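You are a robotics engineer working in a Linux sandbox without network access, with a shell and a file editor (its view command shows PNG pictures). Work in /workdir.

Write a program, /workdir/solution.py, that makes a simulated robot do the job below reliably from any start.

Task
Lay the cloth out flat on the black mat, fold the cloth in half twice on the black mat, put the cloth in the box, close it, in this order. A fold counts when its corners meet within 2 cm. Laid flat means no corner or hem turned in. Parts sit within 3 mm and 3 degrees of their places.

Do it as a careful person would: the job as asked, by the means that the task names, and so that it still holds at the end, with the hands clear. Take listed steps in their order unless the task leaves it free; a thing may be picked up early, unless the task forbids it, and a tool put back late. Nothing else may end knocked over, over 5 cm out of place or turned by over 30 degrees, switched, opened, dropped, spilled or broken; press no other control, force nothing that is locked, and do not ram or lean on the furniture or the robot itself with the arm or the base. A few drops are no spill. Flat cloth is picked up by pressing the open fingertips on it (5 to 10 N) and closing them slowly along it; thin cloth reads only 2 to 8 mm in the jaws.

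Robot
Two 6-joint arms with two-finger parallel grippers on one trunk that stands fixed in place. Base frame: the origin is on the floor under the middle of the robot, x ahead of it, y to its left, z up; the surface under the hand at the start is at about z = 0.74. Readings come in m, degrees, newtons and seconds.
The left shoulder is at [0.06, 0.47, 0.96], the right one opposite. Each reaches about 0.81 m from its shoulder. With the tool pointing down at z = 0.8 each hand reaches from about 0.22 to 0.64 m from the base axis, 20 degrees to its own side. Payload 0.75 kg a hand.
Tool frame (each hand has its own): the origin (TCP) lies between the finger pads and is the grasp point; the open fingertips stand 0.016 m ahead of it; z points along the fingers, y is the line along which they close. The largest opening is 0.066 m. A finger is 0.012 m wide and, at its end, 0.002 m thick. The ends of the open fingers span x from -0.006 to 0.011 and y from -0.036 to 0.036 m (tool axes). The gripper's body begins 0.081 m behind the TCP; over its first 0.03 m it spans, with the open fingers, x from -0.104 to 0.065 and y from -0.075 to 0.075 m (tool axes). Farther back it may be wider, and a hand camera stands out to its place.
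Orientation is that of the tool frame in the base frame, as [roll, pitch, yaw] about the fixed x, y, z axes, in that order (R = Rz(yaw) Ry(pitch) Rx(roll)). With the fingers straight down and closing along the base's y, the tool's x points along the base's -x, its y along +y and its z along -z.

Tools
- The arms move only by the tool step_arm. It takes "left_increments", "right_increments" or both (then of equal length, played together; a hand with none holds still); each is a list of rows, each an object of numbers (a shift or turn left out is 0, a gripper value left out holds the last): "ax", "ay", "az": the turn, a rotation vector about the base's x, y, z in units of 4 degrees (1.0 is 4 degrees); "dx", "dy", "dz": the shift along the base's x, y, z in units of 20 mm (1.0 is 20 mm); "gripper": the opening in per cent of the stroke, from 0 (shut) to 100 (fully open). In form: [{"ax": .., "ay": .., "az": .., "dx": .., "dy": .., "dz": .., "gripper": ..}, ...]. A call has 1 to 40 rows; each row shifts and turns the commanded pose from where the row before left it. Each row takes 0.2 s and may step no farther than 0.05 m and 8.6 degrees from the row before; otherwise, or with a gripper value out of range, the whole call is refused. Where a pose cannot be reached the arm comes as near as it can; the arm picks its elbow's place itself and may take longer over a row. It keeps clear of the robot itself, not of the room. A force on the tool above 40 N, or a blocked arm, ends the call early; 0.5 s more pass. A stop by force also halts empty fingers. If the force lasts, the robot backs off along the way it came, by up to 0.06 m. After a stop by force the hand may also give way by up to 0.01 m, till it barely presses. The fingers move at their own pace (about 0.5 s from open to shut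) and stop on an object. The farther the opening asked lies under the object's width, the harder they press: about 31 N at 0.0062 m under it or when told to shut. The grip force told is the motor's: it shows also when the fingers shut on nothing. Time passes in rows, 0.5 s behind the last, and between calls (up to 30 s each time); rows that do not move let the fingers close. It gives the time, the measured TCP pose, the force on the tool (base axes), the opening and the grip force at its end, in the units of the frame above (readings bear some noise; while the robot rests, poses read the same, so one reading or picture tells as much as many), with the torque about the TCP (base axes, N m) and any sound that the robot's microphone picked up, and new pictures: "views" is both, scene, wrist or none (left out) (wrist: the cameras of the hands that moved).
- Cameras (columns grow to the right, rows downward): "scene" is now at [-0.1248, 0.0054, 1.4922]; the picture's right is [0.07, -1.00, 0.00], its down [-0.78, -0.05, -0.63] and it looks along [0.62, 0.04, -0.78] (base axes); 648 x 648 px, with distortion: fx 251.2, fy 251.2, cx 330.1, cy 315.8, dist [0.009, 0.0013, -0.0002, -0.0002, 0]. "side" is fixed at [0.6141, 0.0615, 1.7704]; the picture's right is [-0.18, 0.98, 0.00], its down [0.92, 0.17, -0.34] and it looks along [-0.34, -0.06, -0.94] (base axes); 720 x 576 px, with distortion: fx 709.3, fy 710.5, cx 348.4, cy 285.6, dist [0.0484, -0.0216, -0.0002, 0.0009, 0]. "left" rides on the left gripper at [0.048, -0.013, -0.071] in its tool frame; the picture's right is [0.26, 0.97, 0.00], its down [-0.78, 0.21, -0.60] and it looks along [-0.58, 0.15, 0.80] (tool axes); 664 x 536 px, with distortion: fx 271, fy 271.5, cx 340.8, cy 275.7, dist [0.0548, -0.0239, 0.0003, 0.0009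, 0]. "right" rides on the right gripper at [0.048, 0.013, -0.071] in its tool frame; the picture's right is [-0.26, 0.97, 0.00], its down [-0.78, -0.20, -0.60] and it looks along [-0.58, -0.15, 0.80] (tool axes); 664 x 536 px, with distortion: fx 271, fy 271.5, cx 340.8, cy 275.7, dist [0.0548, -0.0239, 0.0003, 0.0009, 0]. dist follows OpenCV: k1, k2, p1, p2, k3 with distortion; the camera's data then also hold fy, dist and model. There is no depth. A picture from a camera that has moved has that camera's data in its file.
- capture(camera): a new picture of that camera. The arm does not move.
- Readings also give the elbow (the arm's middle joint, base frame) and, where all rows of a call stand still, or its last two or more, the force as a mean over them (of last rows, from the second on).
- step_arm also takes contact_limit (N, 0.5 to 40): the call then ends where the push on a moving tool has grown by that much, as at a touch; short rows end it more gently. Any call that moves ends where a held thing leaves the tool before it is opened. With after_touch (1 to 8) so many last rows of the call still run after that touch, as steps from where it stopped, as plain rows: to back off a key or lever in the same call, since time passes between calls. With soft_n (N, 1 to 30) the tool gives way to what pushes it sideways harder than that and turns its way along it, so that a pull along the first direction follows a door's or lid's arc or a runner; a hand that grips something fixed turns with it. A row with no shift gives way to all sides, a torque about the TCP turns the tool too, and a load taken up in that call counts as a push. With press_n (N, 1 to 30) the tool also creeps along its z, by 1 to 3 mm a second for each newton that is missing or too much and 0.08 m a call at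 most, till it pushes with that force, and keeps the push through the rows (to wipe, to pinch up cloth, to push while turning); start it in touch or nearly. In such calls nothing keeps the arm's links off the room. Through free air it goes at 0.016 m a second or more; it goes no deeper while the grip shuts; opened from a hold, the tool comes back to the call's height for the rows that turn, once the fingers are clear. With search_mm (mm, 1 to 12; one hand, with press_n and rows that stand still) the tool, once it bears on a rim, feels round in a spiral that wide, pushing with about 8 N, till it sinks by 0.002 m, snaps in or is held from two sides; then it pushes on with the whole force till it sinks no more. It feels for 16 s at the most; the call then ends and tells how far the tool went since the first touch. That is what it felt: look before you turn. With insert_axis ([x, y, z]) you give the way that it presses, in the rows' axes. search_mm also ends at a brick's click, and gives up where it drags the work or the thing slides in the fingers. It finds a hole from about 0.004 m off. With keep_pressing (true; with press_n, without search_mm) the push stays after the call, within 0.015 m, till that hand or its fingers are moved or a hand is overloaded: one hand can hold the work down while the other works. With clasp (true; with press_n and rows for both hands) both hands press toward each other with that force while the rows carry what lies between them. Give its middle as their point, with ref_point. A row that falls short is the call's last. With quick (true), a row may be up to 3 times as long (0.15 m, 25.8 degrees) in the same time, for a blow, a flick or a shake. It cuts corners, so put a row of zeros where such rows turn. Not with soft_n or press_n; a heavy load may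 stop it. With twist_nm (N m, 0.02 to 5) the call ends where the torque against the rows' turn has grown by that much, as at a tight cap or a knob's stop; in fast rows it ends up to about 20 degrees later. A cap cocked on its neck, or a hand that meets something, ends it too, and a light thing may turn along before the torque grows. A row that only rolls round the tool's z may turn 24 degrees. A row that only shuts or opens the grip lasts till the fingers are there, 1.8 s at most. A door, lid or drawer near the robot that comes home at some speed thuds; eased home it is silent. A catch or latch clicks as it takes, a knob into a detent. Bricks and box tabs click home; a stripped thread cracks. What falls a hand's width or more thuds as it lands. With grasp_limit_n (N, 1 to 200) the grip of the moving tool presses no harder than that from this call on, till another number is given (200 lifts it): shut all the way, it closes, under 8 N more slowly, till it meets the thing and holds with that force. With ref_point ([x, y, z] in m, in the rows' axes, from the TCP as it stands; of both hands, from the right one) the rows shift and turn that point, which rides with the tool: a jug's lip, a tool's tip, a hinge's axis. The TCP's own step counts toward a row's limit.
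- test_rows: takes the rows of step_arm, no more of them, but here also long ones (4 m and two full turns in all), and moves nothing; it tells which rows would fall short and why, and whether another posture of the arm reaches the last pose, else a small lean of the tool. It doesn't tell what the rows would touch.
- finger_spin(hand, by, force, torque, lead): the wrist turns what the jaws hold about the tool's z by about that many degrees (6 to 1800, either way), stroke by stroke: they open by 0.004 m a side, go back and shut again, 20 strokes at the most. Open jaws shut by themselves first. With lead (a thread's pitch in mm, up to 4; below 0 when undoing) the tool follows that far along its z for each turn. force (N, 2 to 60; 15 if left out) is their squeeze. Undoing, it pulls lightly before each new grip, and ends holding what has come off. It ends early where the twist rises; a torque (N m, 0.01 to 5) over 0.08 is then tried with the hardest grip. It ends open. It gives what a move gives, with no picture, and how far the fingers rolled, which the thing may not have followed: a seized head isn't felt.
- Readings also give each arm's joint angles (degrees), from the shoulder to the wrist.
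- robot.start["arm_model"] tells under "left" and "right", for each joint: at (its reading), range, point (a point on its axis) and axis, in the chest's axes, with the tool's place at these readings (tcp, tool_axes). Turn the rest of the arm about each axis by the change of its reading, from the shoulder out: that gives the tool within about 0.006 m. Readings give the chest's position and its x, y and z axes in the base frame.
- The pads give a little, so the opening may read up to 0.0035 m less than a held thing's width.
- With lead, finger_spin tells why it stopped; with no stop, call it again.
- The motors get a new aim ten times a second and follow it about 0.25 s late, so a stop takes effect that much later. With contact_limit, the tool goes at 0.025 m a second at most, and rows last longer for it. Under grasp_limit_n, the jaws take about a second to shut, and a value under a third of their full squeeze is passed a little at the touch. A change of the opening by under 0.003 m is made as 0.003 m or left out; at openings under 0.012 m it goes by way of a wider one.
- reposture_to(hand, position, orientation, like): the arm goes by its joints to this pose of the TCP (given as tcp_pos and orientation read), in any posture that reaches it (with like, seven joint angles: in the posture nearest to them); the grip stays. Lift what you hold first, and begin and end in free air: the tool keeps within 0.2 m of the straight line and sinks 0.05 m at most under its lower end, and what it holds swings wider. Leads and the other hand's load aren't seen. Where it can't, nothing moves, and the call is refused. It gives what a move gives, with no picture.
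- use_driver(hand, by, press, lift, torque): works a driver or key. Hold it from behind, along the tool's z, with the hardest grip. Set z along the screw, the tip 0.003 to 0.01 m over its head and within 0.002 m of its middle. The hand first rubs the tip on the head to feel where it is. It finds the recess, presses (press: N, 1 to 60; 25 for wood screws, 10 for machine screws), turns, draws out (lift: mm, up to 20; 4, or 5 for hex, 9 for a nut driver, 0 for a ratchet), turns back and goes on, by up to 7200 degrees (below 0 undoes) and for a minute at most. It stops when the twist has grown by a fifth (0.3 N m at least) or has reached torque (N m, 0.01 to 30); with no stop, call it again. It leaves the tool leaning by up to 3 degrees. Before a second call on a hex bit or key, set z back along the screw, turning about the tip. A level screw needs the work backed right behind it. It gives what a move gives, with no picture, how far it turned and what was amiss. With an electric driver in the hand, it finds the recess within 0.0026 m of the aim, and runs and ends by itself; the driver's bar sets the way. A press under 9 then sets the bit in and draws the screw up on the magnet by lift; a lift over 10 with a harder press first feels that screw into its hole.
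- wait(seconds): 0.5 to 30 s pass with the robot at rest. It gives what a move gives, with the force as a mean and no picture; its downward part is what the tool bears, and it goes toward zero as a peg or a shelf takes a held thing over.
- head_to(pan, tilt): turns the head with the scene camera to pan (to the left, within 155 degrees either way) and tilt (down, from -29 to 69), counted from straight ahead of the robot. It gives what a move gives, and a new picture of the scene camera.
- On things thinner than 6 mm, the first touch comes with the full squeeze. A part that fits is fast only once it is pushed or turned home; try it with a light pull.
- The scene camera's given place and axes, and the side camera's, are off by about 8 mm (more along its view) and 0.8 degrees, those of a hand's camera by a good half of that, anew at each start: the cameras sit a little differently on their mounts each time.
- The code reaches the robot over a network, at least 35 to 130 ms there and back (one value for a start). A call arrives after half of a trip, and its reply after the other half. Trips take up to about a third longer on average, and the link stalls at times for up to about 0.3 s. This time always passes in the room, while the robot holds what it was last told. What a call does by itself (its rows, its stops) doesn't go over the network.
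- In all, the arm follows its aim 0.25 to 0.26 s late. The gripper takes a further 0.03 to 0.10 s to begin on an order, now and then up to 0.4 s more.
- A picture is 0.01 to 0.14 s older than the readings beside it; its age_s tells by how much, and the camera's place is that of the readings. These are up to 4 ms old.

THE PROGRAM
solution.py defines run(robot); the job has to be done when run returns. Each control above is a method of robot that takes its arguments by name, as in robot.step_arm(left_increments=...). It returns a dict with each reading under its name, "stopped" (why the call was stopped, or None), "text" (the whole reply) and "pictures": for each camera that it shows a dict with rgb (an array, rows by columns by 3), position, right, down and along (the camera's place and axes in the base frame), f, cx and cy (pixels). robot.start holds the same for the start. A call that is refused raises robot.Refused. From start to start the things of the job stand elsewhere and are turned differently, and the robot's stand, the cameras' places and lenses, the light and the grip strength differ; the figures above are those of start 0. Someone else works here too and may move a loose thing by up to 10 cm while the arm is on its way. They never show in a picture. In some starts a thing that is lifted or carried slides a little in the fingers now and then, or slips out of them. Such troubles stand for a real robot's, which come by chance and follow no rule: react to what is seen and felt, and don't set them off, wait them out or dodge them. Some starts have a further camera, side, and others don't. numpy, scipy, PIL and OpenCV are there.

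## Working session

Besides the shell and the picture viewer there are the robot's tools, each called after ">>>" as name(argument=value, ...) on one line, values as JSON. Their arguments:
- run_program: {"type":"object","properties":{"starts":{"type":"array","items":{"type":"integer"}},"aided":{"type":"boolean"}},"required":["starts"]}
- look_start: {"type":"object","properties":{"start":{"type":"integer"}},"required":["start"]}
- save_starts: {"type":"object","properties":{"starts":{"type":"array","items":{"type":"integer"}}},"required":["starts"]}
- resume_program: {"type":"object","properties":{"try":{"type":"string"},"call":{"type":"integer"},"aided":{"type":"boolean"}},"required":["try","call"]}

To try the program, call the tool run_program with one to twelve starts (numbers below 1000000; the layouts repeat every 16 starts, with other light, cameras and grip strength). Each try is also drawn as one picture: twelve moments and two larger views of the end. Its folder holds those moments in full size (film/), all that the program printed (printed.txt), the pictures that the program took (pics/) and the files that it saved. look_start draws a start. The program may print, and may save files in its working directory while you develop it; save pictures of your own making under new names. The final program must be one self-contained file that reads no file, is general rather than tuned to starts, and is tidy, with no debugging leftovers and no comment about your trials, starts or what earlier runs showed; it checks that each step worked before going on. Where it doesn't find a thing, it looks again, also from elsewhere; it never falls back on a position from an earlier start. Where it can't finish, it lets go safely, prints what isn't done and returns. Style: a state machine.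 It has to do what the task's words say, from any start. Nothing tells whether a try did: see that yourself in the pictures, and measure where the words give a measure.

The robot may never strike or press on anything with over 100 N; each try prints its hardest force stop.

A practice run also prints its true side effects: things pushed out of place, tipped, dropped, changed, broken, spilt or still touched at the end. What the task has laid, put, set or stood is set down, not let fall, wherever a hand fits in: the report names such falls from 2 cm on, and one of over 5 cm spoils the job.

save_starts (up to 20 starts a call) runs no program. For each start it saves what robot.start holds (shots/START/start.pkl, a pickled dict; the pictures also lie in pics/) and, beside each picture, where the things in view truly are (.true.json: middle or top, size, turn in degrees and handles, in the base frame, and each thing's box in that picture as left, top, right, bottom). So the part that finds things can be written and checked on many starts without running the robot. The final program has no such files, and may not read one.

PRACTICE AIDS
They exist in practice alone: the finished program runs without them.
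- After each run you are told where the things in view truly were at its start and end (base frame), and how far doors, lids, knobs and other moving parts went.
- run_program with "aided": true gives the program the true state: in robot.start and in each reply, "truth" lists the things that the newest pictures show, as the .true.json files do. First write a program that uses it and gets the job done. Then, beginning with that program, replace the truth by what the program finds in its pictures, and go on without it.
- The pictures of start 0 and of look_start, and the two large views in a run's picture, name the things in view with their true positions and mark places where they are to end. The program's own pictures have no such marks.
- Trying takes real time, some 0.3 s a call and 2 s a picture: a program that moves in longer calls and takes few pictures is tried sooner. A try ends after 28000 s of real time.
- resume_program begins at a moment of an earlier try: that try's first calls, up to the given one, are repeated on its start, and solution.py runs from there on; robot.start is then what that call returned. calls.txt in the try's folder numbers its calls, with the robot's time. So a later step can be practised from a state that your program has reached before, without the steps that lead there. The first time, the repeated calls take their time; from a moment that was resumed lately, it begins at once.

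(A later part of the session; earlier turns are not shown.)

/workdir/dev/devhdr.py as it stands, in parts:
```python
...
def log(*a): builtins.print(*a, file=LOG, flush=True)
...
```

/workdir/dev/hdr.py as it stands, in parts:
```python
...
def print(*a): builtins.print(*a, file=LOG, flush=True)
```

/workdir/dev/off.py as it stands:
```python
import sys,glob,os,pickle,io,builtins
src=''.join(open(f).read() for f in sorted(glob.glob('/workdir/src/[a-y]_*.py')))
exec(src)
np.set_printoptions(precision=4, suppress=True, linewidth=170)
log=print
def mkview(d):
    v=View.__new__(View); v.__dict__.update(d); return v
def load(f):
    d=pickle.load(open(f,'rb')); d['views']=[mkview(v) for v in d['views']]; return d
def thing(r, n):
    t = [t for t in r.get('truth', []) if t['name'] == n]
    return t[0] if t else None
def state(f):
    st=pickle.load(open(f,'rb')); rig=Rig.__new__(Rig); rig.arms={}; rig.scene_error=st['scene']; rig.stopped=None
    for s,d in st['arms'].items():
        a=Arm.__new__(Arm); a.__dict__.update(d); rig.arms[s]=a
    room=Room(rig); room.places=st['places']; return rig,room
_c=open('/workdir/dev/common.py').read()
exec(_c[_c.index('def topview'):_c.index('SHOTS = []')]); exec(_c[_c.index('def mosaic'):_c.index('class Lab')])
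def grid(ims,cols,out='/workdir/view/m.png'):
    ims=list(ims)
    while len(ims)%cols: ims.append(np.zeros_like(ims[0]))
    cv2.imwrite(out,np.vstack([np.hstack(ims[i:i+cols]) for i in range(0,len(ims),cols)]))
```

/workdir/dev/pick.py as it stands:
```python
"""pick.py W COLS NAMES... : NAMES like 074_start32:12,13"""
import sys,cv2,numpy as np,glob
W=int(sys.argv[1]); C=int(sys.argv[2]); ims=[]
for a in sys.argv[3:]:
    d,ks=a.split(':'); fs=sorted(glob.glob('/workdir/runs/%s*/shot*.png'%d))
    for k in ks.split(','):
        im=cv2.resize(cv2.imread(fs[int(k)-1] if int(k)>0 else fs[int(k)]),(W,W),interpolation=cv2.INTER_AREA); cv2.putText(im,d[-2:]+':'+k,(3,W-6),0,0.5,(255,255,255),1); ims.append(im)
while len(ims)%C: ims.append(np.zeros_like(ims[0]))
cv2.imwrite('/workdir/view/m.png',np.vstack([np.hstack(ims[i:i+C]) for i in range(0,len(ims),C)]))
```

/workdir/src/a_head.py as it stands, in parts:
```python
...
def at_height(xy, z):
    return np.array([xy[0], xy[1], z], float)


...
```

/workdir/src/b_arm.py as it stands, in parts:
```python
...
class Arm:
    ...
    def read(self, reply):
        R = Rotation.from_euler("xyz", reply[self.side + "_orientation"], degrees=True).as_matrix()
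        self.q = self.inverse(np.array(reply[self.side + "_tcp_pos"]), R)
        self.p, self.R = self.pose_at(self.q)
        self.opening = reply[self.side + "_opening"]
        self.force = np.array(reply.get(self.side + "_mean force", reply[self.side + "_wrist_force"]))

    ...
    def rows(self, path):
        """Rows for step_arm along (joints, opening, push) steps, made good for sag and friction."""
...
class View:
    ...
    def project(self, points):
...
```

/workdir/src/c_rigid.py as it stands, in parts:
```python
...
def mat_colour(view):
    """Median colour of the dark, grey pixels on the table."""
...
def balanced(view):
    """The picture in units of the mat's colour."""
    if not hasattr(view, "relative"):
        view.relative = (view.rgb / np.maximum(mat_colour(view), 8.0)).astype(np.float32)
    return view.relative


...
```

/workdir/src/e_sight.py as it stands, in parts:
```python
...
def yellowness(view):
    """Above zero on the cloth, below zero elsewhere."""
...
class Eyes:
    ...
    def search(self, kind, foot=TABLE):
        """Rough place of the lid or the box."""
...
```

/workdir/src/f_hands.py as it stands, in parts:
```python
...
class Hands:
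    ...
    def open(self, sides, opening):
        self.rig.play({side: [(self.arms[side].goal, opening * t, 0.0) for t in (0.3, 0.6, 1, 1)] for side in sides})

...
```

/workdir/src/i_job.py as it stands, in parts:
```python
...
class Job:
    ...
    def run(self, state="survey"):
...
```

View /workdir/view/m.png

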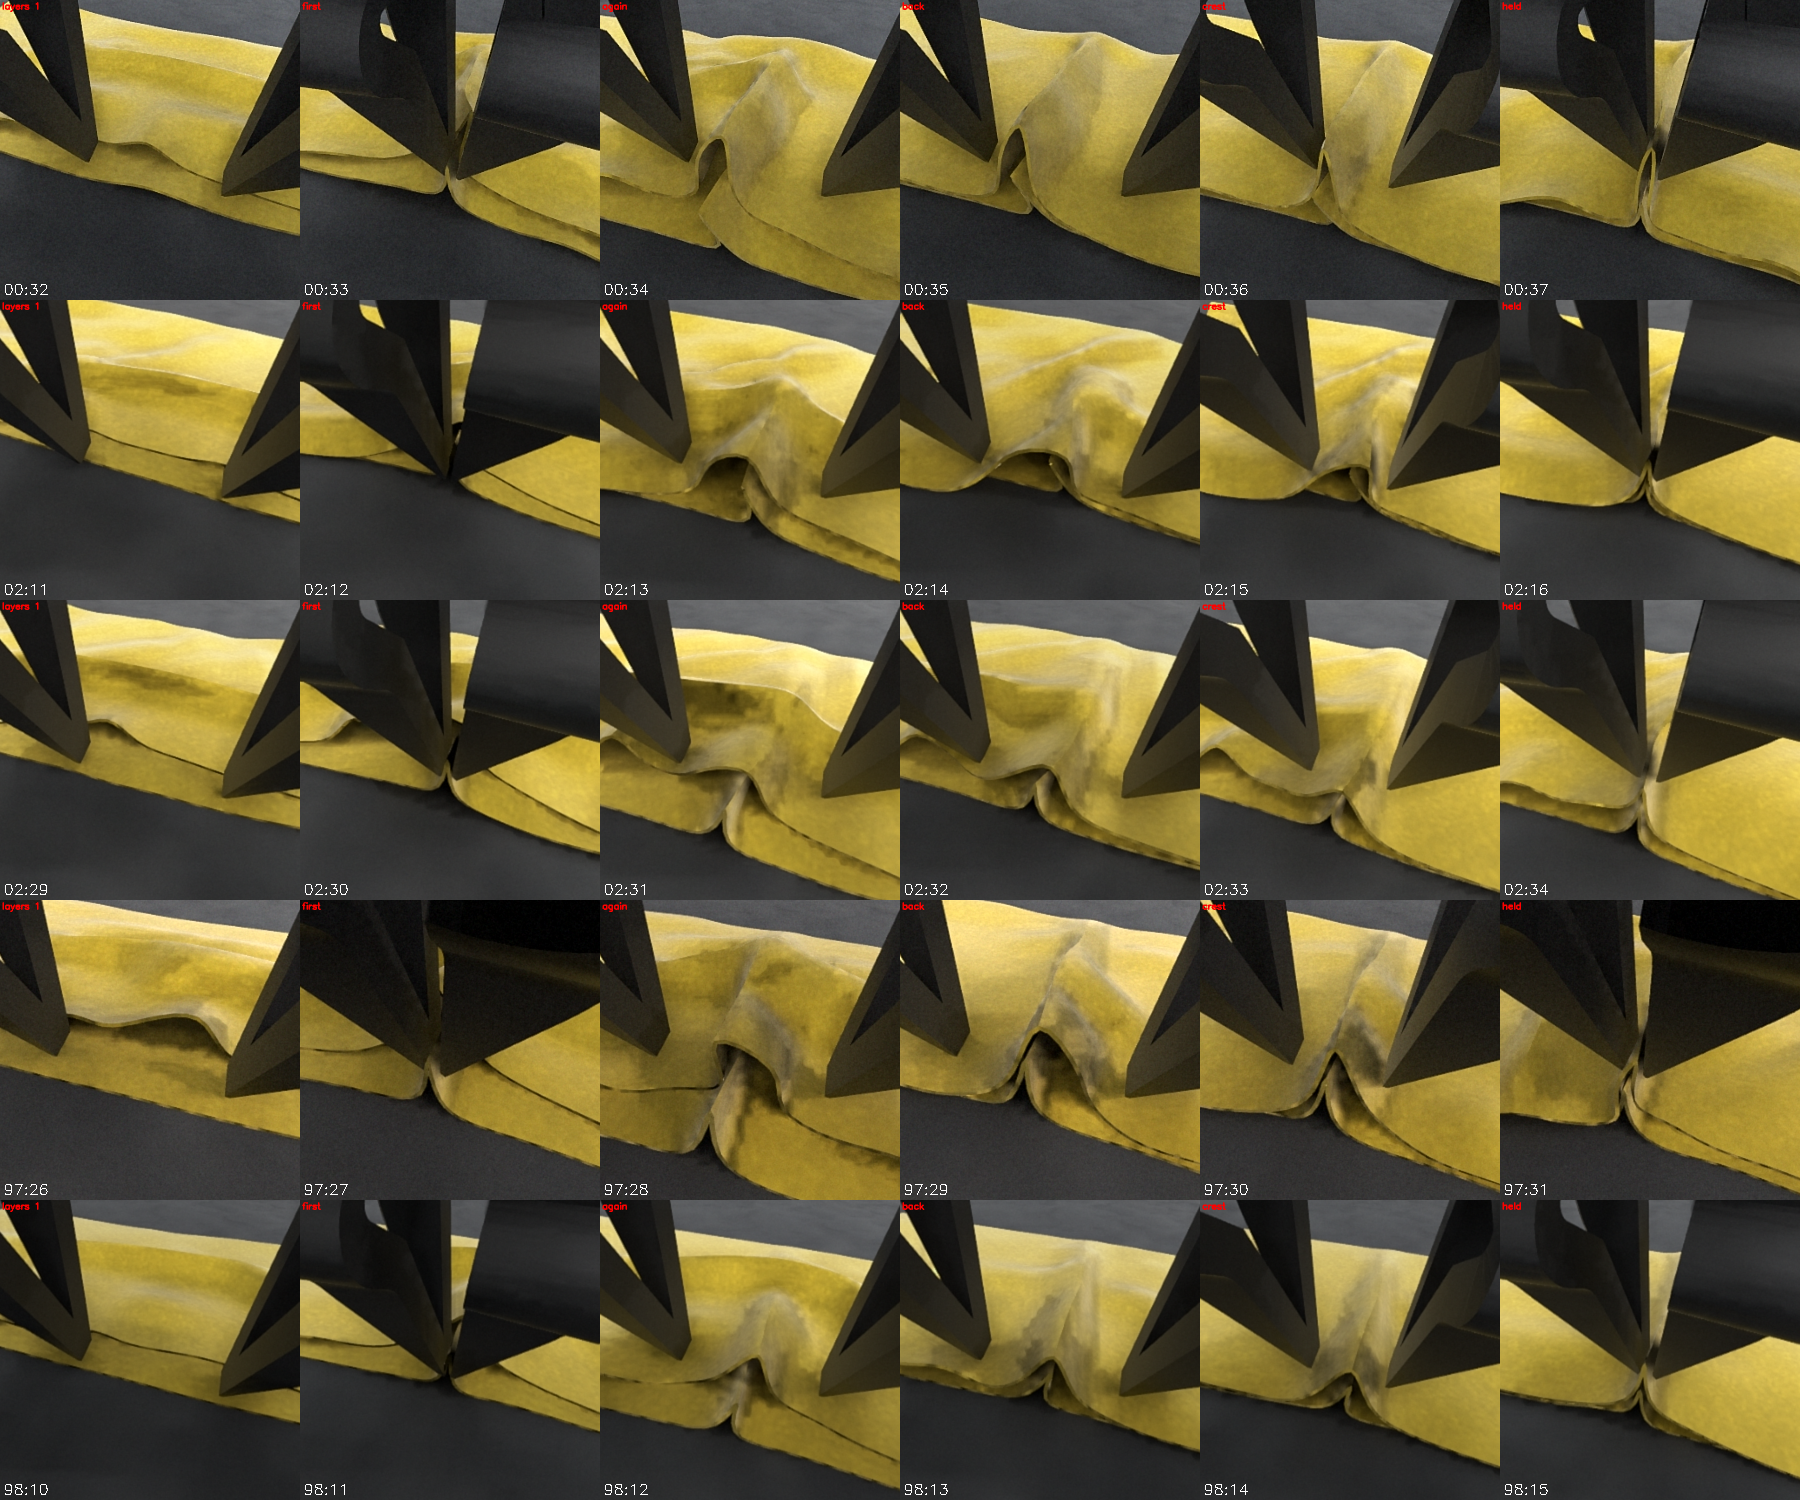

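```bash
cd /workdir && cat > dev/flat.py <<'P'
import sys,re,glob
for d in sorted(sum([glob.glob('runs/%s_*'%n) for n in sys.argv[1:]],[])):
    L=open(d+'/log.txt').read().split('\n'); sq=''; prev=''
    for i,l in enumerate(L):
        if l.startswith('SQUARE'): sq=l
        if l.startswith('CORNERS laid'): prev=l
        if l.startswith('CORNERS ironed'):
            u=L[i-1].split()[1]; nx=[x for x in L[i+1:i+5] if 'FLIP' in x]
            f=lambda l:' '.join('%s:%s/%s/%s'%(m[0],m[1],m[2],m[3]) for m in re.findall(r'=(c\d) in(-?\d+) lat-?\d+ z(\d+) b(\d+)',l))
            print(d.split('start')[1].rjust(3),u,sq[7:29],re.search(r'skew.*ragged \d+',sq).group(0).replace('share ','').replace('ragged ','r').replace('skew ','s'),'|',f(prev),'->',f(l),nx[0].strip() if nx else '')
P
python3 dev/flat.py 095 | cut -c1-220
```

```text
100 1.53 [317. 302. 314. 316.]  s4 0.991 r4 | c1:18/1/16 c2:5/8/6 c3:17/1/22 c0:2/5/4 -> c1:12/1/10 c2:2/1/6 c3:19/1/23 c0:2/4/4 FLIP 1.0
100 0.65 [318. 315. 315. 312.]  s3 1.010 r3 | c0:7/1/5 c3:18/11/19 c2:-1/5/4 c1:9/11/10 -> c0:10/1/10 c3:10/9/9 c2:-3/5/4 c1:2/11/3 
100 0.87 [318. 319. 313. 312.]  s1 1.010 r5 | c0:12/1/11 c3:19/15/16 c2:3/14/4 c1:10/15/11 -> c0:8/1/7 c3:16/11/13 c2:-3/7/4 c1:5/13/4 
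100 1.54 [314. 315. 318. 316.]  s7 1.010 r2 | c3:24/1/27 c0:5/10/5 c1:0/1/11 c2:5/1/10 -> c3:26/1/23 c0:3/4/3 c1:6/1/16 c2:3/1/9 FLIP -1.0
100 1.69 [319. 323. 293. 301.]  s35 0.964 r13 | c2:20/24/13 c1:36/11/28 c0:5/1/10 c3:4/14/9 -> c2:11/12/9 c1:17/17/17 c0:4/2/8 c3:-3/14/6 FLIP -1.0
100 1.71 [317. 312. 318. 318.]  s14 1.012 r2 | c3:14/1/14 c0:7/8/8 c1:20/1/24 c2:1/7/3 -> c3:14/1/12 c0:5/1/6 c1:28/1/26 c2:0/8/3 FLIP 1.0
101 1.13 [307. 305. 315. 309.]  s12 0.973 r4 | c1:15/1/28 c2:-4/11/5 c3:10/1/7 c0:17/16/14 -> c1:9/1/17 c2:-4/5/6 c3:10/1/8 c0:8/13/4 FLIP -1.0
101 0.83 [311. 312. 313. 314.]  s1 0.994 r3 | c0:-10/1/1 c3:15/8/21 c2:8/1/4 c1:16/14/13 -> c0:-7/1/2 c3:4/10/12 c2:5/1/2 c1:8/8/6 
101 1.19 [313. 313. 310. 300.]  s14 0.976 r6 | c1:-4/8/16 c2:-0/9/7 c3:12/1/9 c0:15/14/11 -> c1:-4/2/7 c2:-1/7/6 c3:16/1/14 c0:7/11/5 FLIP 1.0
101 0.81 [314. 315. 310. 312.]  s2 0.994 r2 | c0:-4/1/4 c3:7/12/16 c2:8/11/3 c1:19/10/15 -> c0:-2/1/7 c3:4/10/12 c2:7/1/2 c1:8/11/8 
102 0.86 [309. 320. 318. 304.]  s6 0.996 r10 | c0:3/15/8 c3:9/10/17 c2:5/8/5 c1:6/1/4 -> c0:-2/7/2 c3:2/6/8 c2:4/5/5 c1:5/1/4 
102 0.57 [314. 313. 308. 312.]  s14 0.989 r3 | c2:5/10/7 c3:10/4/19 c0:5/18/5 c1:18/17/11 -> c2:4/8/6 c3:1/5/7 c0:2/1/4 c1:12/15/6 
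102 0.76 [314. 317. 313. 313.]  s12 1.006 r3 | c3:4/8/7 c2:-1/6/6 c1:14/1/17 c0:7/14/2 -> c3:6/8/8 c2:-1/4/5 c1:7/1/11 c0:2/9/4 
103 1.57 [318. 317. 313. 313.]  s8 1.009 r4 | c2:1/4/5 c3:16/3/19 c0:11/1/14 c1:17/1/19 -> c2:-0/1/5 c3:16/1/24 c0:3/1/3 c1:8/1/8 FLIP -1.0
103 0.85 [314. 310. 318. 317.]  s12 1.003 r4 | c1:17/14/18 c0:5/13/9 c3:20/10/23 c2:2/3/2 -> c1:2/11/7 c0:-1/12/6 c3:15/4/13 c2:5/2/4 
103 1.23 [317. 312. 310. 311.]  s1 0.995 r4 | c1:21/15/28 c0:2/20/7 c3:14/11/15 c2:-0/14/6 -> c1:12/12/18 c0:-1/11/4 c3:8/9/6 c2:-1/5/4 FLIP -1.0
103 1.15 [313. 313. 318. 318.]  s8 1.009 r4 | c2:-2/9/1 c3:22/5/24 c0:5/1/5 c1:18/1/21 -> c2:-1/1/4 c3:7/1/12 c0:4/1/3 c1:13/1/17 FLIP 1.0
103 1.00 [317. 314. 311. 314.]  s15 1.004 r6 | c1:10/11/18 c0:-2/11/3 c3:23/12/20 c2:1/14/6 -> c1:11/11/15 c0:-2/12/4 c3:10/10/6 c2:4/10/3 FLIP -1.0
103 1.07 [318. 315. 316. 320.]  s0 1.020 r3 | c2:-2/10/2 c3:7/5/14 c0:3/1/3 c1:13/1/16 -> c2:0/2/5 c3:3/2/8 c0:5/1/4 c1:14/1/16 FLIP 1.0
103 1.05 [317. 315. 314. 318.]  s13 1.014 r4 | c1:12/12/16 c0:-1/11/4 c3:19/9/17 c2:6/13/3 -> c1:11/11/16 c0:-2/10/4 c3:10/11/6 c2:3/2/3 
 93 1.61 [308. 318. 311. 311.]  s6 0.987 r2 | c3:16/10/24 c0:-3/8/6 c1:20/1/16 c2:3/5/2 -> c3:13/1/24 c0:-1/9/8 c1:24/1/15 c2:3/1/5 FLIP -1.0
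 93 1.75 [311. 292. 312. 323.]  s25 0.974 r4 | c2:13/17/17 c1:5/20/10 c0:29/1/22 c3:13/2/13 -> c2:5/14/11 c1:2/11/11 c0:9/1/8 c3:10/3/8 
 93 1.00 [315. 311. 311. 315.]  s6 1.000 r2 | c2:1/9/7 c1:7/13/16 c0:10/9/3 c3:15/4/14 -> c2:2/9/8 c1:1/9/8 c0:9/7/3 c3:17/1/15 
 94 1.81 [315. 312. 299. 311.]  s16 0.976 r5 | c1:29/1/28 c2:2/1/7 c3:6/1/4 c0:9/18/2 -> c1:34/1/27 c2:-4/1/5 c3:5/1/3 c0:4/10/3 FLIP -1.0
 94 0.78 [313. 316. 312. 314.]  s19 1.003 r3 | c0:1/12/9 c3:9/9/18 c2:11/8/5 c1:24/21/21 -> c0:-2/7/3 c3:-1/10/8 c2:9/8/2 c1:13/19/5 
 94 0.47 [317. 309. 310. 313.]  s12 0.995 r3 | c0:-2/9/4 c3:-5/1/3 c2:13/14/6 c1:11/19/3 -> c0:-1/9/6 c3:-4/1/3 c2:9/9/3 c1:10/17/3 
 94 1.29 [313. 310. 314. 316.]  s8 0.998 r2 | c1:11/1/25 c2:-1/1/5 c3:13/7/8 c0:9/8/5 -> c1:17/1/19 c2:-3/1/5 c3:11/7/5 c0:7/5/4 FLIP -1.0
 94 0.43 [316. 314. 316. 309.]  s6 1.002 r2 | c0:-2/4/6 c3:10/11/18 c2:11/9/3 c1:17/13/10 -> c0:-3/4/6 c3:-0/10/6 c2:9/7/2 c1:11/12/6 
 95 1.07 [313. 313. 309. 312.]  s5 0.994 r4 | c0:3/1/4 c1:-4/1/4 c2:3/15/6 c3:19/1/20 -> c0:5/1/7 c1:-3/1/5 c2:-3/1/4 c3:20/1/16 FLIP 1.0
 95 1.24 [318. 300. 312. 320.]  s9 1.002 r11 | c0:3/8/5 c1:0/1/10 c2:-1/19/2 c3:24/1/20 -> c0:4/8/5 c1:3/1/12 c2:-6/13/2 c3:25/1/19 FLIP 1.0
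 95 1.01 [319. 317. 310. 316.]  s2 1.011 r4 | c3:15/10/19 c2:-4/1/4 c1:16/11/15 c0:9/12/3 -> c3:10/10/15 c2:-2/1/5 c1:9/12/7 c0:8/1/5 FLIP -1.0
 95 0.81 [309. 317. 321. 307.]  s0 1.001 r3 | c0:10/18/14 c1:-4/1/5 c2:6/11/2 c3:10/1/9 -> c0:0/12/2 c1:-2/1/6 c2:6/8/5 c3:12/1/12 
 95 1.16 [315. 306. 316. 315.]  s12 0.998 r3 | c2:5/1/7 c3:-1/1/8 c0:2/14/5 c1:24/1/23 -> c2:7/1/9 c3:-3/1/6 c0:2/10/4 c1:24/1/17 FLIP 1.0
 95 1.23 [315. 324. 316. 299.]  s7 0.996 r10 | c2:-0/3/14 c1:12/19/22 c0:4/6/3 c3:19/11/12 -> c2:-1/3/6 c1:4/11/13 c0:3/5/4 c3:12/7/6 
 96 1.23 [314. 314. 314. 307.]  s5 0.991 r4 | c2:1/1/5 c3:6/1/10 c0:12/17/5 c1:18/1/24 -> c2:-1/1/5 c3:6/1/10 c0:3/10/4 c1:20/1/18 FLIP 1.0
 96 0.77 [317. 313. 309. 312.]  s1 0.998 r4 | c1:10/13/16 c0:1/1/3 c3:20/13/14 c2:10/17/9 -> c1:6/12/12 c0:6/1/10 c3:8/11/4 c2:-2/12/6 
 96 1.78 [316. 295. 312. 312.]  s9 0.977 r13 | c0:-2/8/2 c1:6/1/11 c2:-2/1/6 c3:31/1/27 -> c0:1/9/5 c1:6/1/12 c2:-2/1/6 c3:35/1/27 FLIP 1.0
 96 1.59 [316. 311. 316. 316.]  s4 1.005 r2 | c3:22/19/27 c2:4/8/7 c1:24/12/19 c0:-2/1/4 -> c3:15/19/24 c2:4/9/7 c1:13/14/8 c0:0/1/6 FLIP -1.0
 96 1.48 [315. 306. 317. 312.]  s8 0.996 r6 | c3:14/19/23 c2:3/8/6 c1:16/15/14 c0:-2/1/4 -> c3:16/19/22 c2:2/9/6 c1:13/16/7 c0:-3/1/1 FLIP -1.0
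 96 1.32 [316. 321. 317. 298.]  s4 0.996 r4 | c0:20/13/12 c1:9/1/11 c2:8/1/9 c3:14/1/20 -> c0:-5/15/3 c1:9/1/13 c2:8/1/10 c3:11/1/15 FLIP 1.0
 96 0.92 [314. 314. 319. 314.]  s5 1.012 r3 | c3:10/15/17 c2:1/8/6 c1:24/10/14 c0:5/1/7 -> c3:8/15/14 c2:-0/8/5 c1:16/15/10 c0:2/1/4 
 97 0.99 [302. 306. 317. 311.]  s5 0.973 r3 | c3:12/1/17 c0:15/1/21 c1:8/1/10 c2:4/1/10 -> c3:3/1/8 c0:10/1/2 c1:8/1/8 c2:-1/1/6 
 97 1.56 [310. 311. 318. 313.]  s9 0.996 r3 | c3:20/1/26 c0:-2/14/2 c1:14/1/16 c2:0/1/6 -> c3:23/1/23 c0:-3/5/2 c1:11/1/12 c2:2/1/7 FLIP -1.0
 97 0.60 [315. 311. 316. 317.]  s1 1.010 r4 | c2:11/14/13 c1:25/11/21 c0:-2/1/5 c3:11/13/12 -> c2:6/12/7 c1:9/13/9 c0:0/1/2 c3:8/14/5 
 97 1.69 [317. 315. 312. 312.]  s2 1.000 r3 | c1:2/1/7 c2:5/1/7 c3:30/1/26 c0:-1/14/3 -> c1:4/1/7 c2:7/1/8 c3:31/1/25 c0:-5/3/0 FLIP 1.0
 97 1.24 [308. 307. 318. 318.]  s20 0.987 r6 | c0:3/4/5 c3:25/12/22 c2:9/5/7 c1:11/11/14 -> c0:5/1/7 c3:17/16/19 c2:10/9/8 c1:1/10/1 FLIP -1.0
 97 1.82 [312. 312. 315. 309.]  s0 0.993 r3 | c1:-3/4/2 c2:4/7/6 c3:36/1/28 c0:-3/3/3 -> c1:-2/5/2 c2:1/2/4 c3:34/1/27 c0:-2/5/1 FLIP 1.0
 98 0.59 [316. 318. 313. 317.]  s3 1.014 r2 | c3:6/1/4 c2:6/12/13 c1:24/8/30 c0:9/9/5 -> c3:5/1/6 c2:4/6/9 c1:9/8/9 c0:6/6/4 
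 98 0.58 [308. 316. 314. 317.]  s8 1.000 r2 | c3:10/11/11 c2:2/10/7 c1:18/10/21 c0:10/1/9 -> c3:8/9/7 c2:-1/12/7 c1:9/8/9 c0:10/1/8 
 99 1.07 [310. 316. 318. 301.]  s10 0.989 r4 | c0:2/14/4 c1:8/1/18 c2:7/11/7 c3:14/10/14 -> c0:-3/7/3 c1:1/1/6 c2:6/7/6 c3:9/9/6 
 99 0.56 [312. 316. 320. 309.]  s11 1.002 r3 | c0:8/15/7 c1:11/1/21 c2:9/10/8 c3:12/12/9 -> c0:2/6/3 c1:1/1/5 c2:8/7/8 c3:10/10/6 
 99 1.55 [313. 312. 319. 312.]  s10 0.999 r3 | c0:3/10/4 c1:18/1/23 c2:-2/1/3 c3:14/11/12 -> c0:2/5/3 c1:21/1/23 c2:0/1/4 c3:11/3/16 FLIP -1.0
 99 0.92 [311. 312. 318. 314.]  s7 1.001 r2 | c3:22/11/29 c2:17/19/25 c1:15/19/13 c0:4/1/5 -> c3:10/1/14 c2:4/13/9 c1:12/16/7 c0:9/1/9 
```

```bash
cd /workdir && python3 - <<'P'
import subprocess,glob
L=open('runs/095_start92/shots.txt').read().split('\n')
ks=[i+1 for i,l in enumerate(L) if 'spread' in l][:28]
subprocess.run(['python3','dev/pick.py','280','7','095_start92:'+','.join(map(str,ks))])
P
```

```text
(no output)
```

View /workdir/view/m.png

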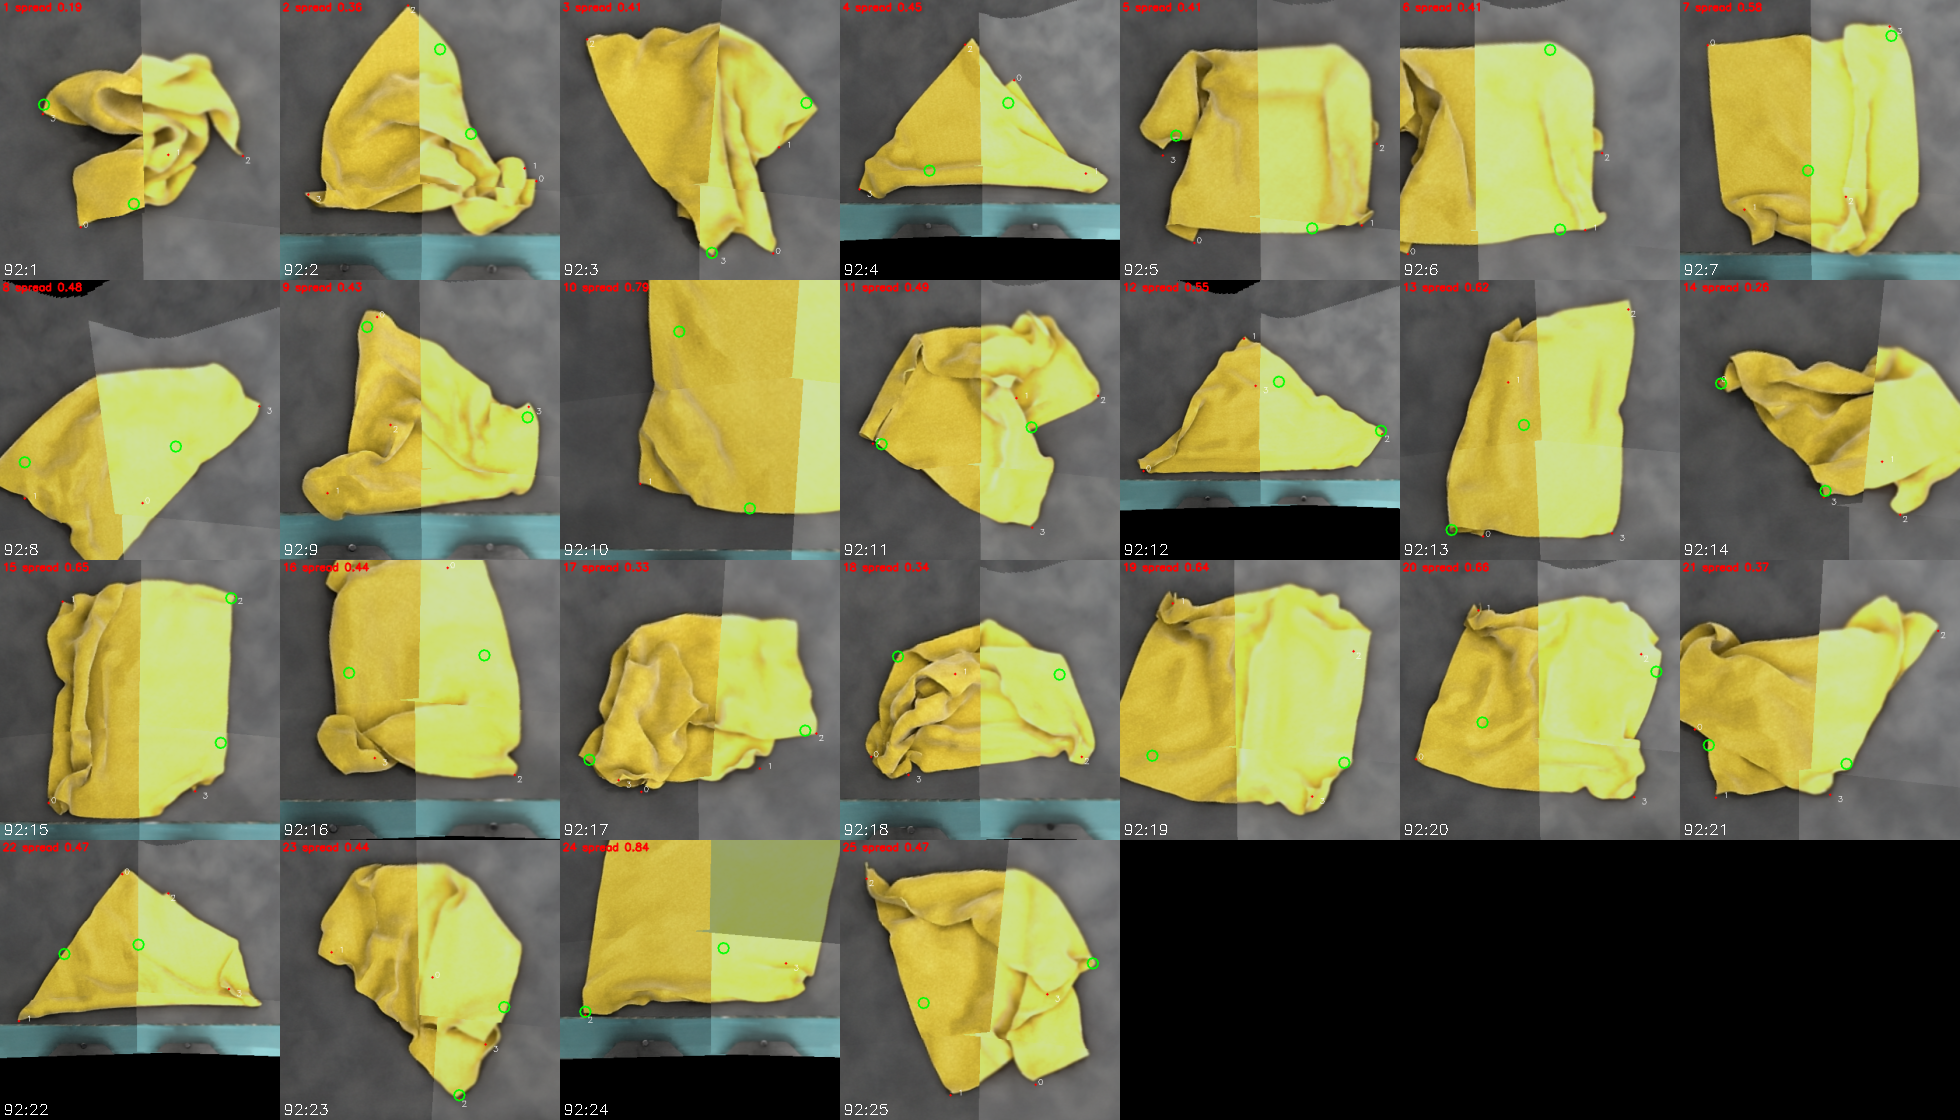

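```bash
cd /workdir && cat > dev/y2.py <<'P'
import sys
exec(open('/workdir/dev/off.py').read())
ims=[]
for f in sys.argv[1:]:
    d=load(f)
    for v in d['views'][:4]:
        y=yellowness(v); m=mat_colour(v)
        R=cv2.resize(v.rgb[...,::-1],(415,335)); Y=cv2.resize((np.clip(y+0.5,0,1)*255).astype(np.uint8),(415,335))
        c=d['truth']['centre'] if 'centre' in d['truth'] else None
        px=v.project(at_height(np.mean(d['truth']['own_corners'],0),0.745))[0].astype(int)
        print(v.name,'mat',m,'cloth',v.rgb[px[1],px[0]],'rel',balanced(v)[px[1],px[0]])
        ims.append(np.vstack([R,cv2.cvtColor(Y,cv2.COLOR_GRAY2BGR)]))
grid(ims,4)
P
python3 dev/y2.py runs/095_start92/snap10.pkl runs/095_start92/snap13.pkl
```

```text
left mat [86.0288 87.9274 85.5618] cloth [246 225  86] rel [2.8595 2.5589 1.0051]
right mat [136.3152 126.438  116.5183] cloth [255 255 163] rel [1.8707 2.0168 1.3989]
left mat [79.6957 81.5199 79.    ] cloth [238 216  79] rel [2.9864 2.6497 1.    ]
right mat [121.5187 112.8218 102.814 ] cloth [255 255 131] rel [2.0984 2.2602 1.2741]
left mat [87.9014 89.6456 87.4135] cloth [247 226  84] rel [2.81  2.521 0.961]
right mat [130.8081 121.2742 111.1398] cloth [255 255 147] rel [1.9494 2.1027 1.3227]
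left mat [79.6846 81.3863 79.0912] cloth [39 40 38] rel [0.4894 0.4915 0.4805]
right mat [118.     109.4698  99.6806] cloth [255 255 135] rel [2.161  2.3294 1.3543]
```

View /workdir/view/m.png

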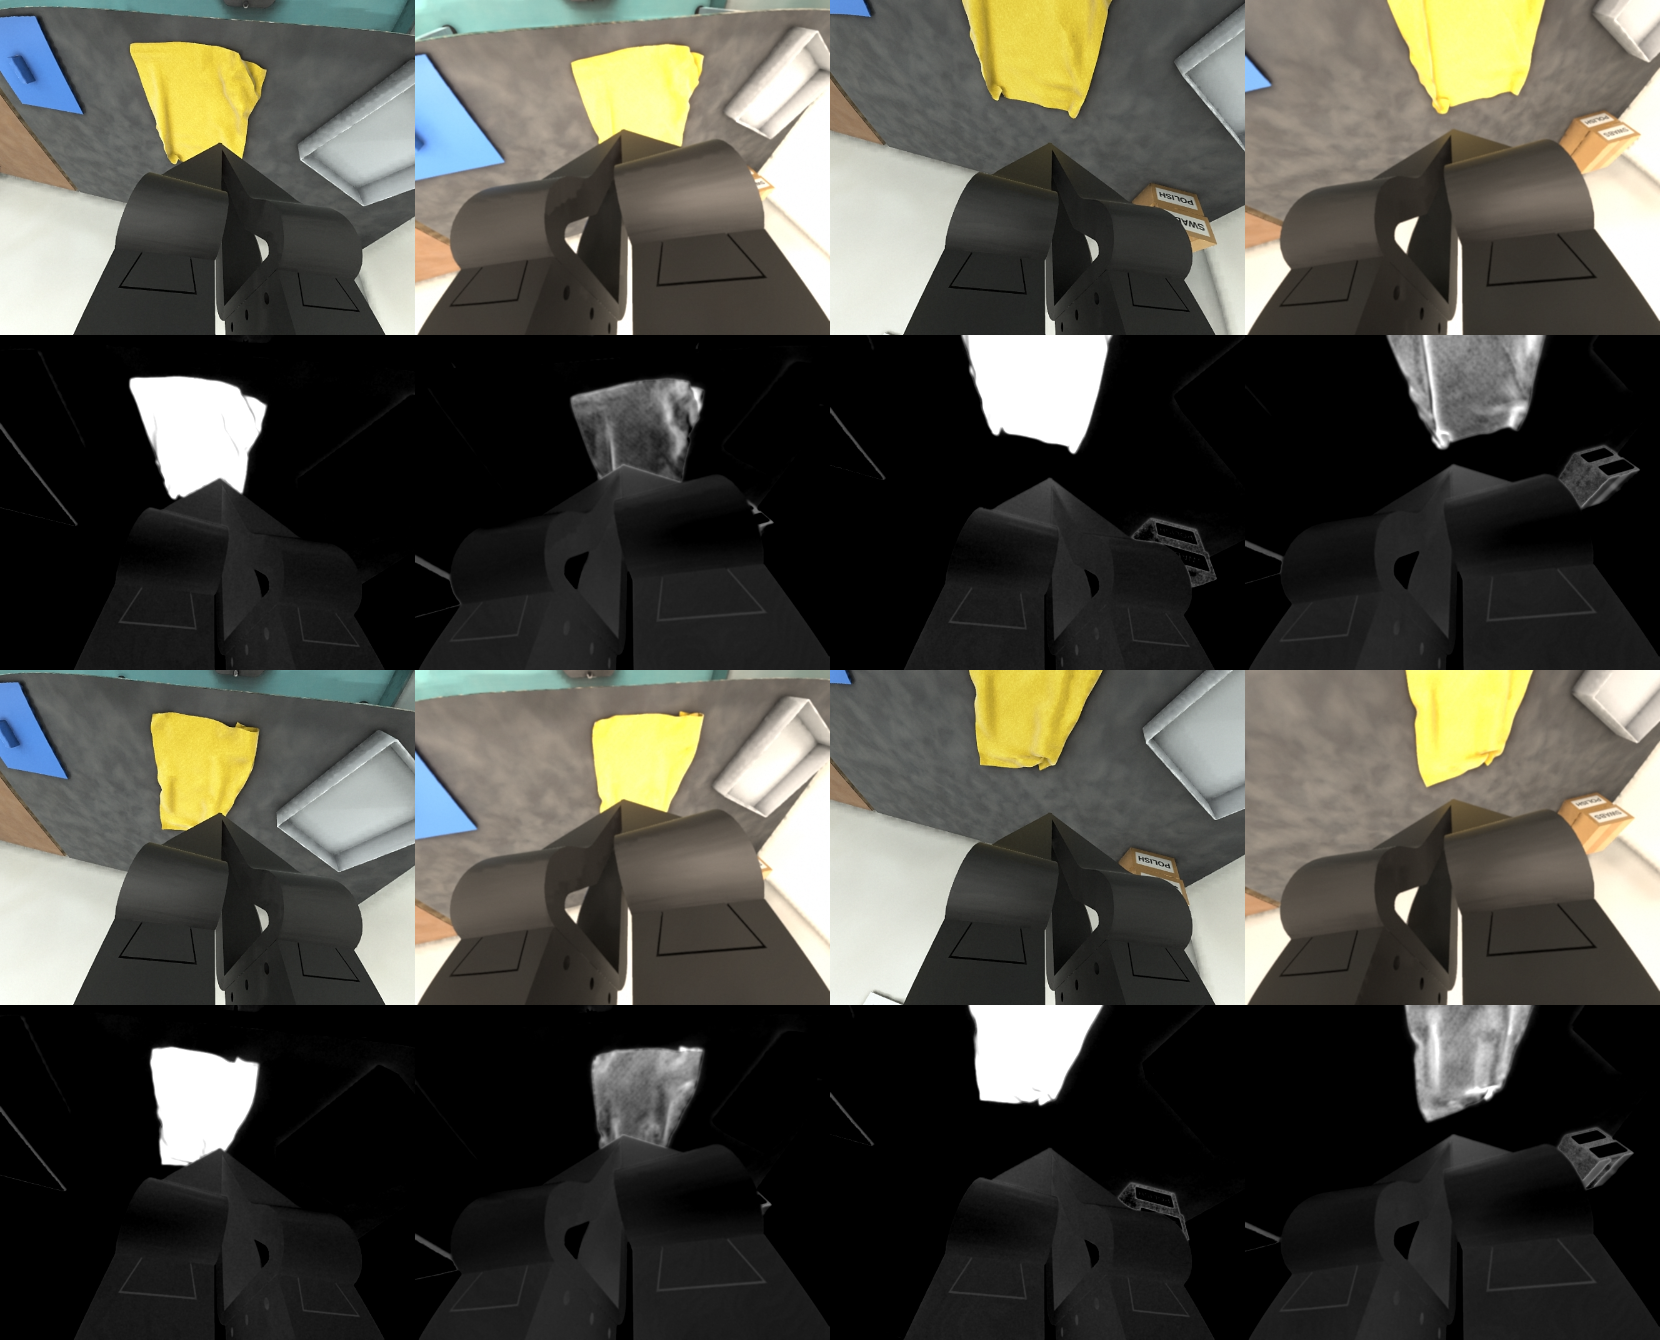

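```bash
cd /workdir && for d in runs/0[789]*; do [ -f $d/log.txt ] && grep -q "leaned" $d/log.txt && echo "$d $(grep -m1 'FOLD_BITE =' $d/solution.py | cut -c5-40) $(grep -m1 'room.grips("right", point' $d/solution.py | sed 's/.*room.grips//' | cut -c1-75) :: $(grep -A6 leaned $d/log.txt | grep PINCH | grep -o "([0-9.]*, [0-9]*)" | tr '\n' ' ')"; done | grep -v "runs/09[35]" | cut -c1-230 | tail -45
python3 - <<'P'
import glob,re
for d in sorted(glob.glob('/workdir/runs/09[345]*')):
    L=open(d+'/log.txt').read().split('\n')
    for i,l in enumerate(L):
        if l.startswith('== stow'):
            f=[x for x in L[i-12:i] if 'FEEL' in x]; t=[x.strip() for x in L[i:i+12] if 'TAKEN' in x or 'EAROFF' in x]; b=[re.search(r'max \d+',x).group(0) for x in L[i:i+25] if x.startswith('TRUTH box')][:1]
            print(d[-11:],[x.split(']')[1].split()[0] for x in f],t,b)
P
```

```text
runs/081_start48  ("right", point - line * 0.006, heading(along), self.OPENING), 0.040) :: (0.0022, 6) 
runs/082_start48  ("right", point - line * 0.006, heading(along), self.OPENING), 0.040) :: (0.0078, 6) 
runs/083_start48  ("right", point - line * 0.006, heading(along), self.OPENING), 0.040) :: (0.0019, 6) 
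runs/084_start48  ("right", point - line * 0.006, heading(along), self.OPENING), 0.040) :: (0.0019, 6) 
runs/085_start64 FOLD_BITE = (0.006, 0.052) ("right", point - line * self.FOLD_BITE[0], heading(along), self.FOLD_BITE[ :: (0.0021, 6) 
runs/085_start68 FOLD_BITE = (0.006, 0.052) ("right", point - line * self.FOLD_BITE[0], heading(along), self.FOLD_BITE[ :: (0.0024, 6) 
runs/085_start69 FOLD_BITE = (0.006, 0.052) ("right", point - line * self.FOLD_BITE[0], heading(along), self.FOLD_BITE[ :: (0.0024, 0) 
runs/085_start70 FOLD_BITE = (0.006, 0.052) ("right", point - line * self.FOLD_BITE[0], heading(along), self.FOLD_BITE[ :: (0.0013, 6) 
runs/085_start74 FOLD_BITE = (0.006, 0.052) ("right", point - line * self.FOLD_BITE[0], heading(along), self.FOLD_BITE[ :: (0.0078, 6) 
runs/085_start75 FOLD_BITE = (0.006, 0.052) ("right", point - line * self.FOLD_BITE[0], heading(along), self.FOLD_BITE[ :: (0.0014, 6) 
runs/085_start76 FOLD_BITE = (0.006, 0.052) ("right", point - line * self.FOLD_BITE[0], heading(along), self.FOLD_BITE[ :: (0.0019, 6) 
runs/085_start78 FOLD_BITE = (0.006, 0.052) ("right", point - line * self.FOLD_BITE[0], heading(along), self.FOLD_BITE[ :: (0.0026, 6) 
runs/088_start48 FOLD_BITE = (0.002, 0.042) ("right", point - line * self.FOLD_BITE[0], heading(along), self.FOLD_BITE[ :: (0.0019, 6) 
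093_start80 ['2.62', '6.53'] ['EAROFF [-2. 13.]', 'TAKEN 0.0043'] ['max 16']
093_start81 ['5.02', '8.16'] ['EAROFF [1. 4.]', 'TAKEN 0.0022'] ['max 77']
093_start84 ['0.75', '3.03'] ['EAROFF [0. 7.]', 'TAKEN 0.0033'] ['max 41']
093_start85 ['-0.11', '2.67'] ['EAROFF [ 1. 19.]', 'TAKEN 0.0037'] ['max 24']
093_start86 ['-0.27', '2.47'] ['EAROFF [-5. 12.]', 'TAKEN 0.0036'] ['max 22']
093_start87 ['-0.44', '2.07'] ['EAROFF [-4. 20.]', 'TAKEN 0.0027'] ['max 28']
093_start88 ['1.05', '5.06'] ['EAROFF [-5. 17.]', 'TAKEN 0.0043'] ['max 17']
093_start89 ['-2.53', '0.46'] ['EAROFF [-7. 16.]', 'TAKEN 0.0039'] ['max 22']
093_start91 ['1.43', '4.41'] ['EAROFF [-7. 17.]', 'TAKEN 0.0032'] ['max 18']
094_start81 [] ['EAROFF [2. 5.]', 'TAKEN 0.004'] ['max 32']
95_start101 ['-1.91', '1.51'] ['EAROFF [-9. 30.]', 'TAKEN 0.0056'] ['max 15']
95_start102 ['0.53', '4.51'] ['EAROFF [ 8. -6.]', 'TAKEN 0.0', 'TAKEN 0.0'] ['max 25']
095_start93 ['2.31', '5.45'] ['EAROFF [-10.  10.]', 'TAKEN 0.01'] ['max 29']
095_start96 ['2.96', '6.68'] ['EAROFF [ 1. 12.]', 'TAKEN 0.0019'] ['max 42']
095_start98 ['2.27', '5.71'] ['EAROFF [-6. 22.]', 'TAKEN 0.0023'] ['max 28']
095_start99 ['2.29', '5.75'] ['EAROFF [ 0. 16.]', 'TAKEN 0.0031'] ['max 36']
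```

```bash
cd /workdir && cat > dev/y3.py <<'P'
import sys
exec(open('/workdir/dev/off.py').read())
seen=set(); rows=[]
for d in sorted(glob.glob('/workdir/runs/*_start*'),reverse=True):
    n=d.split('start')[1]
    fs=sorted(glob.glob(d+'/snap*.pkl'))
    if n in seen or not fs: continue
    try: s=load(fs[0])
    except Exception: continue
    seen.add(n); out=[]
    for name in ('left','right'):
        vs=[v for v in s['views'] if v.name==name]
        if not vs: continue
        v=vs[0]; r=v.rgb.astype(float); m=(np.minimum(r[...,0],r[...,1])-r[...,2]>0.33*r[...,1])&(r[...,1]>0.8*r[...,0])&(r[...,1]>60)&v.free
        m=ndimage.binary_erosion(m,iterations=3)
        if m.sum()<100: continue
        b=balanced(v)[m]; st=0.75*b[:,0]-b[:,2]-0.28; hue=8*(b[:,1]-b[:,2]-0.6*(b[:,0]-b[:,2]))
        rows.append((np.percentile(st,10),np.percentile(hue,10),n,name,np.median(r[m],0),mat_colour(v).round()))
rows.sort(key=lambda r:r[0]); print(len(rows))
for r in rows[:14]+rows[-2:]: print('%.2f %.2f'%r[:2],*r[2:])
print('hue',[('%.2f'%r[1],r[2],r[3]) for r in sorted(rows,key=lambda r:r[1])[:6]])
print('dark',[(r[5],r[2]) for r in sorted(rows,key=lambda r:r[5].sum())[:3]])
P
python3 dev/y3.py
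```

```text
139
-0.21 2.79 92 right [255. 254. 127.] [130. 121. 110.]
0.16 1.57 79 right [195. 160.  87.] [68. 62. 58.]
0.28 2.65 48 right [255. 255. 124.] [111. 117. 121.]
0.30 1.16 75 left [240. 222.  86.] [ 96. 104. 107.]
0.37 1.38 102 left [188. 163.  61.] [74. 75. 76.]
0.38 1.59 76 right [216. 184.  76.] [80. 78. 80.]
0.38 1.95 86 right [163. 133.  65.] [59. 54. 52.]
0.38 1.46 5 left [218. 190.  71.] [86. 88. 87.]
0.39 1.32 80 right [212. 189.  74.] [81. 84. 87.]
0.40 1.54 92 left [225. 198.  72.] [87. 88. 86.]
0.40 1.52 102 right [210. 178.  73.] [82. 81. 82.]
0.40 1.51 12 right [194. 170.  68.] [72. 72. 76.]
0.41 1.36 93 right [220. 200.  86.] [82. 88. 97.]
0.41 1.53 68 right [232. 203.  80.] [89. 90. 91.]
1.14 3.47 13 right [217. 183.  60.] [66. 64. 64.]
1.21 3.69 13 left [188. 154.  47.] [57. 54. 53.]
hue [('1.16', '75', 'left'), ('1.32', '80', 'right'), ('1.36', '93', 'right'), ('1.37', '94', 'right'), ('1.37', '54', 'right'), ('1.38', '102', 'left')]
dark [(array([47., 48., 49.]), '43'), (array([52., 51., 50.]), '9'), (array([52., 51., 51.]), '69')]
```

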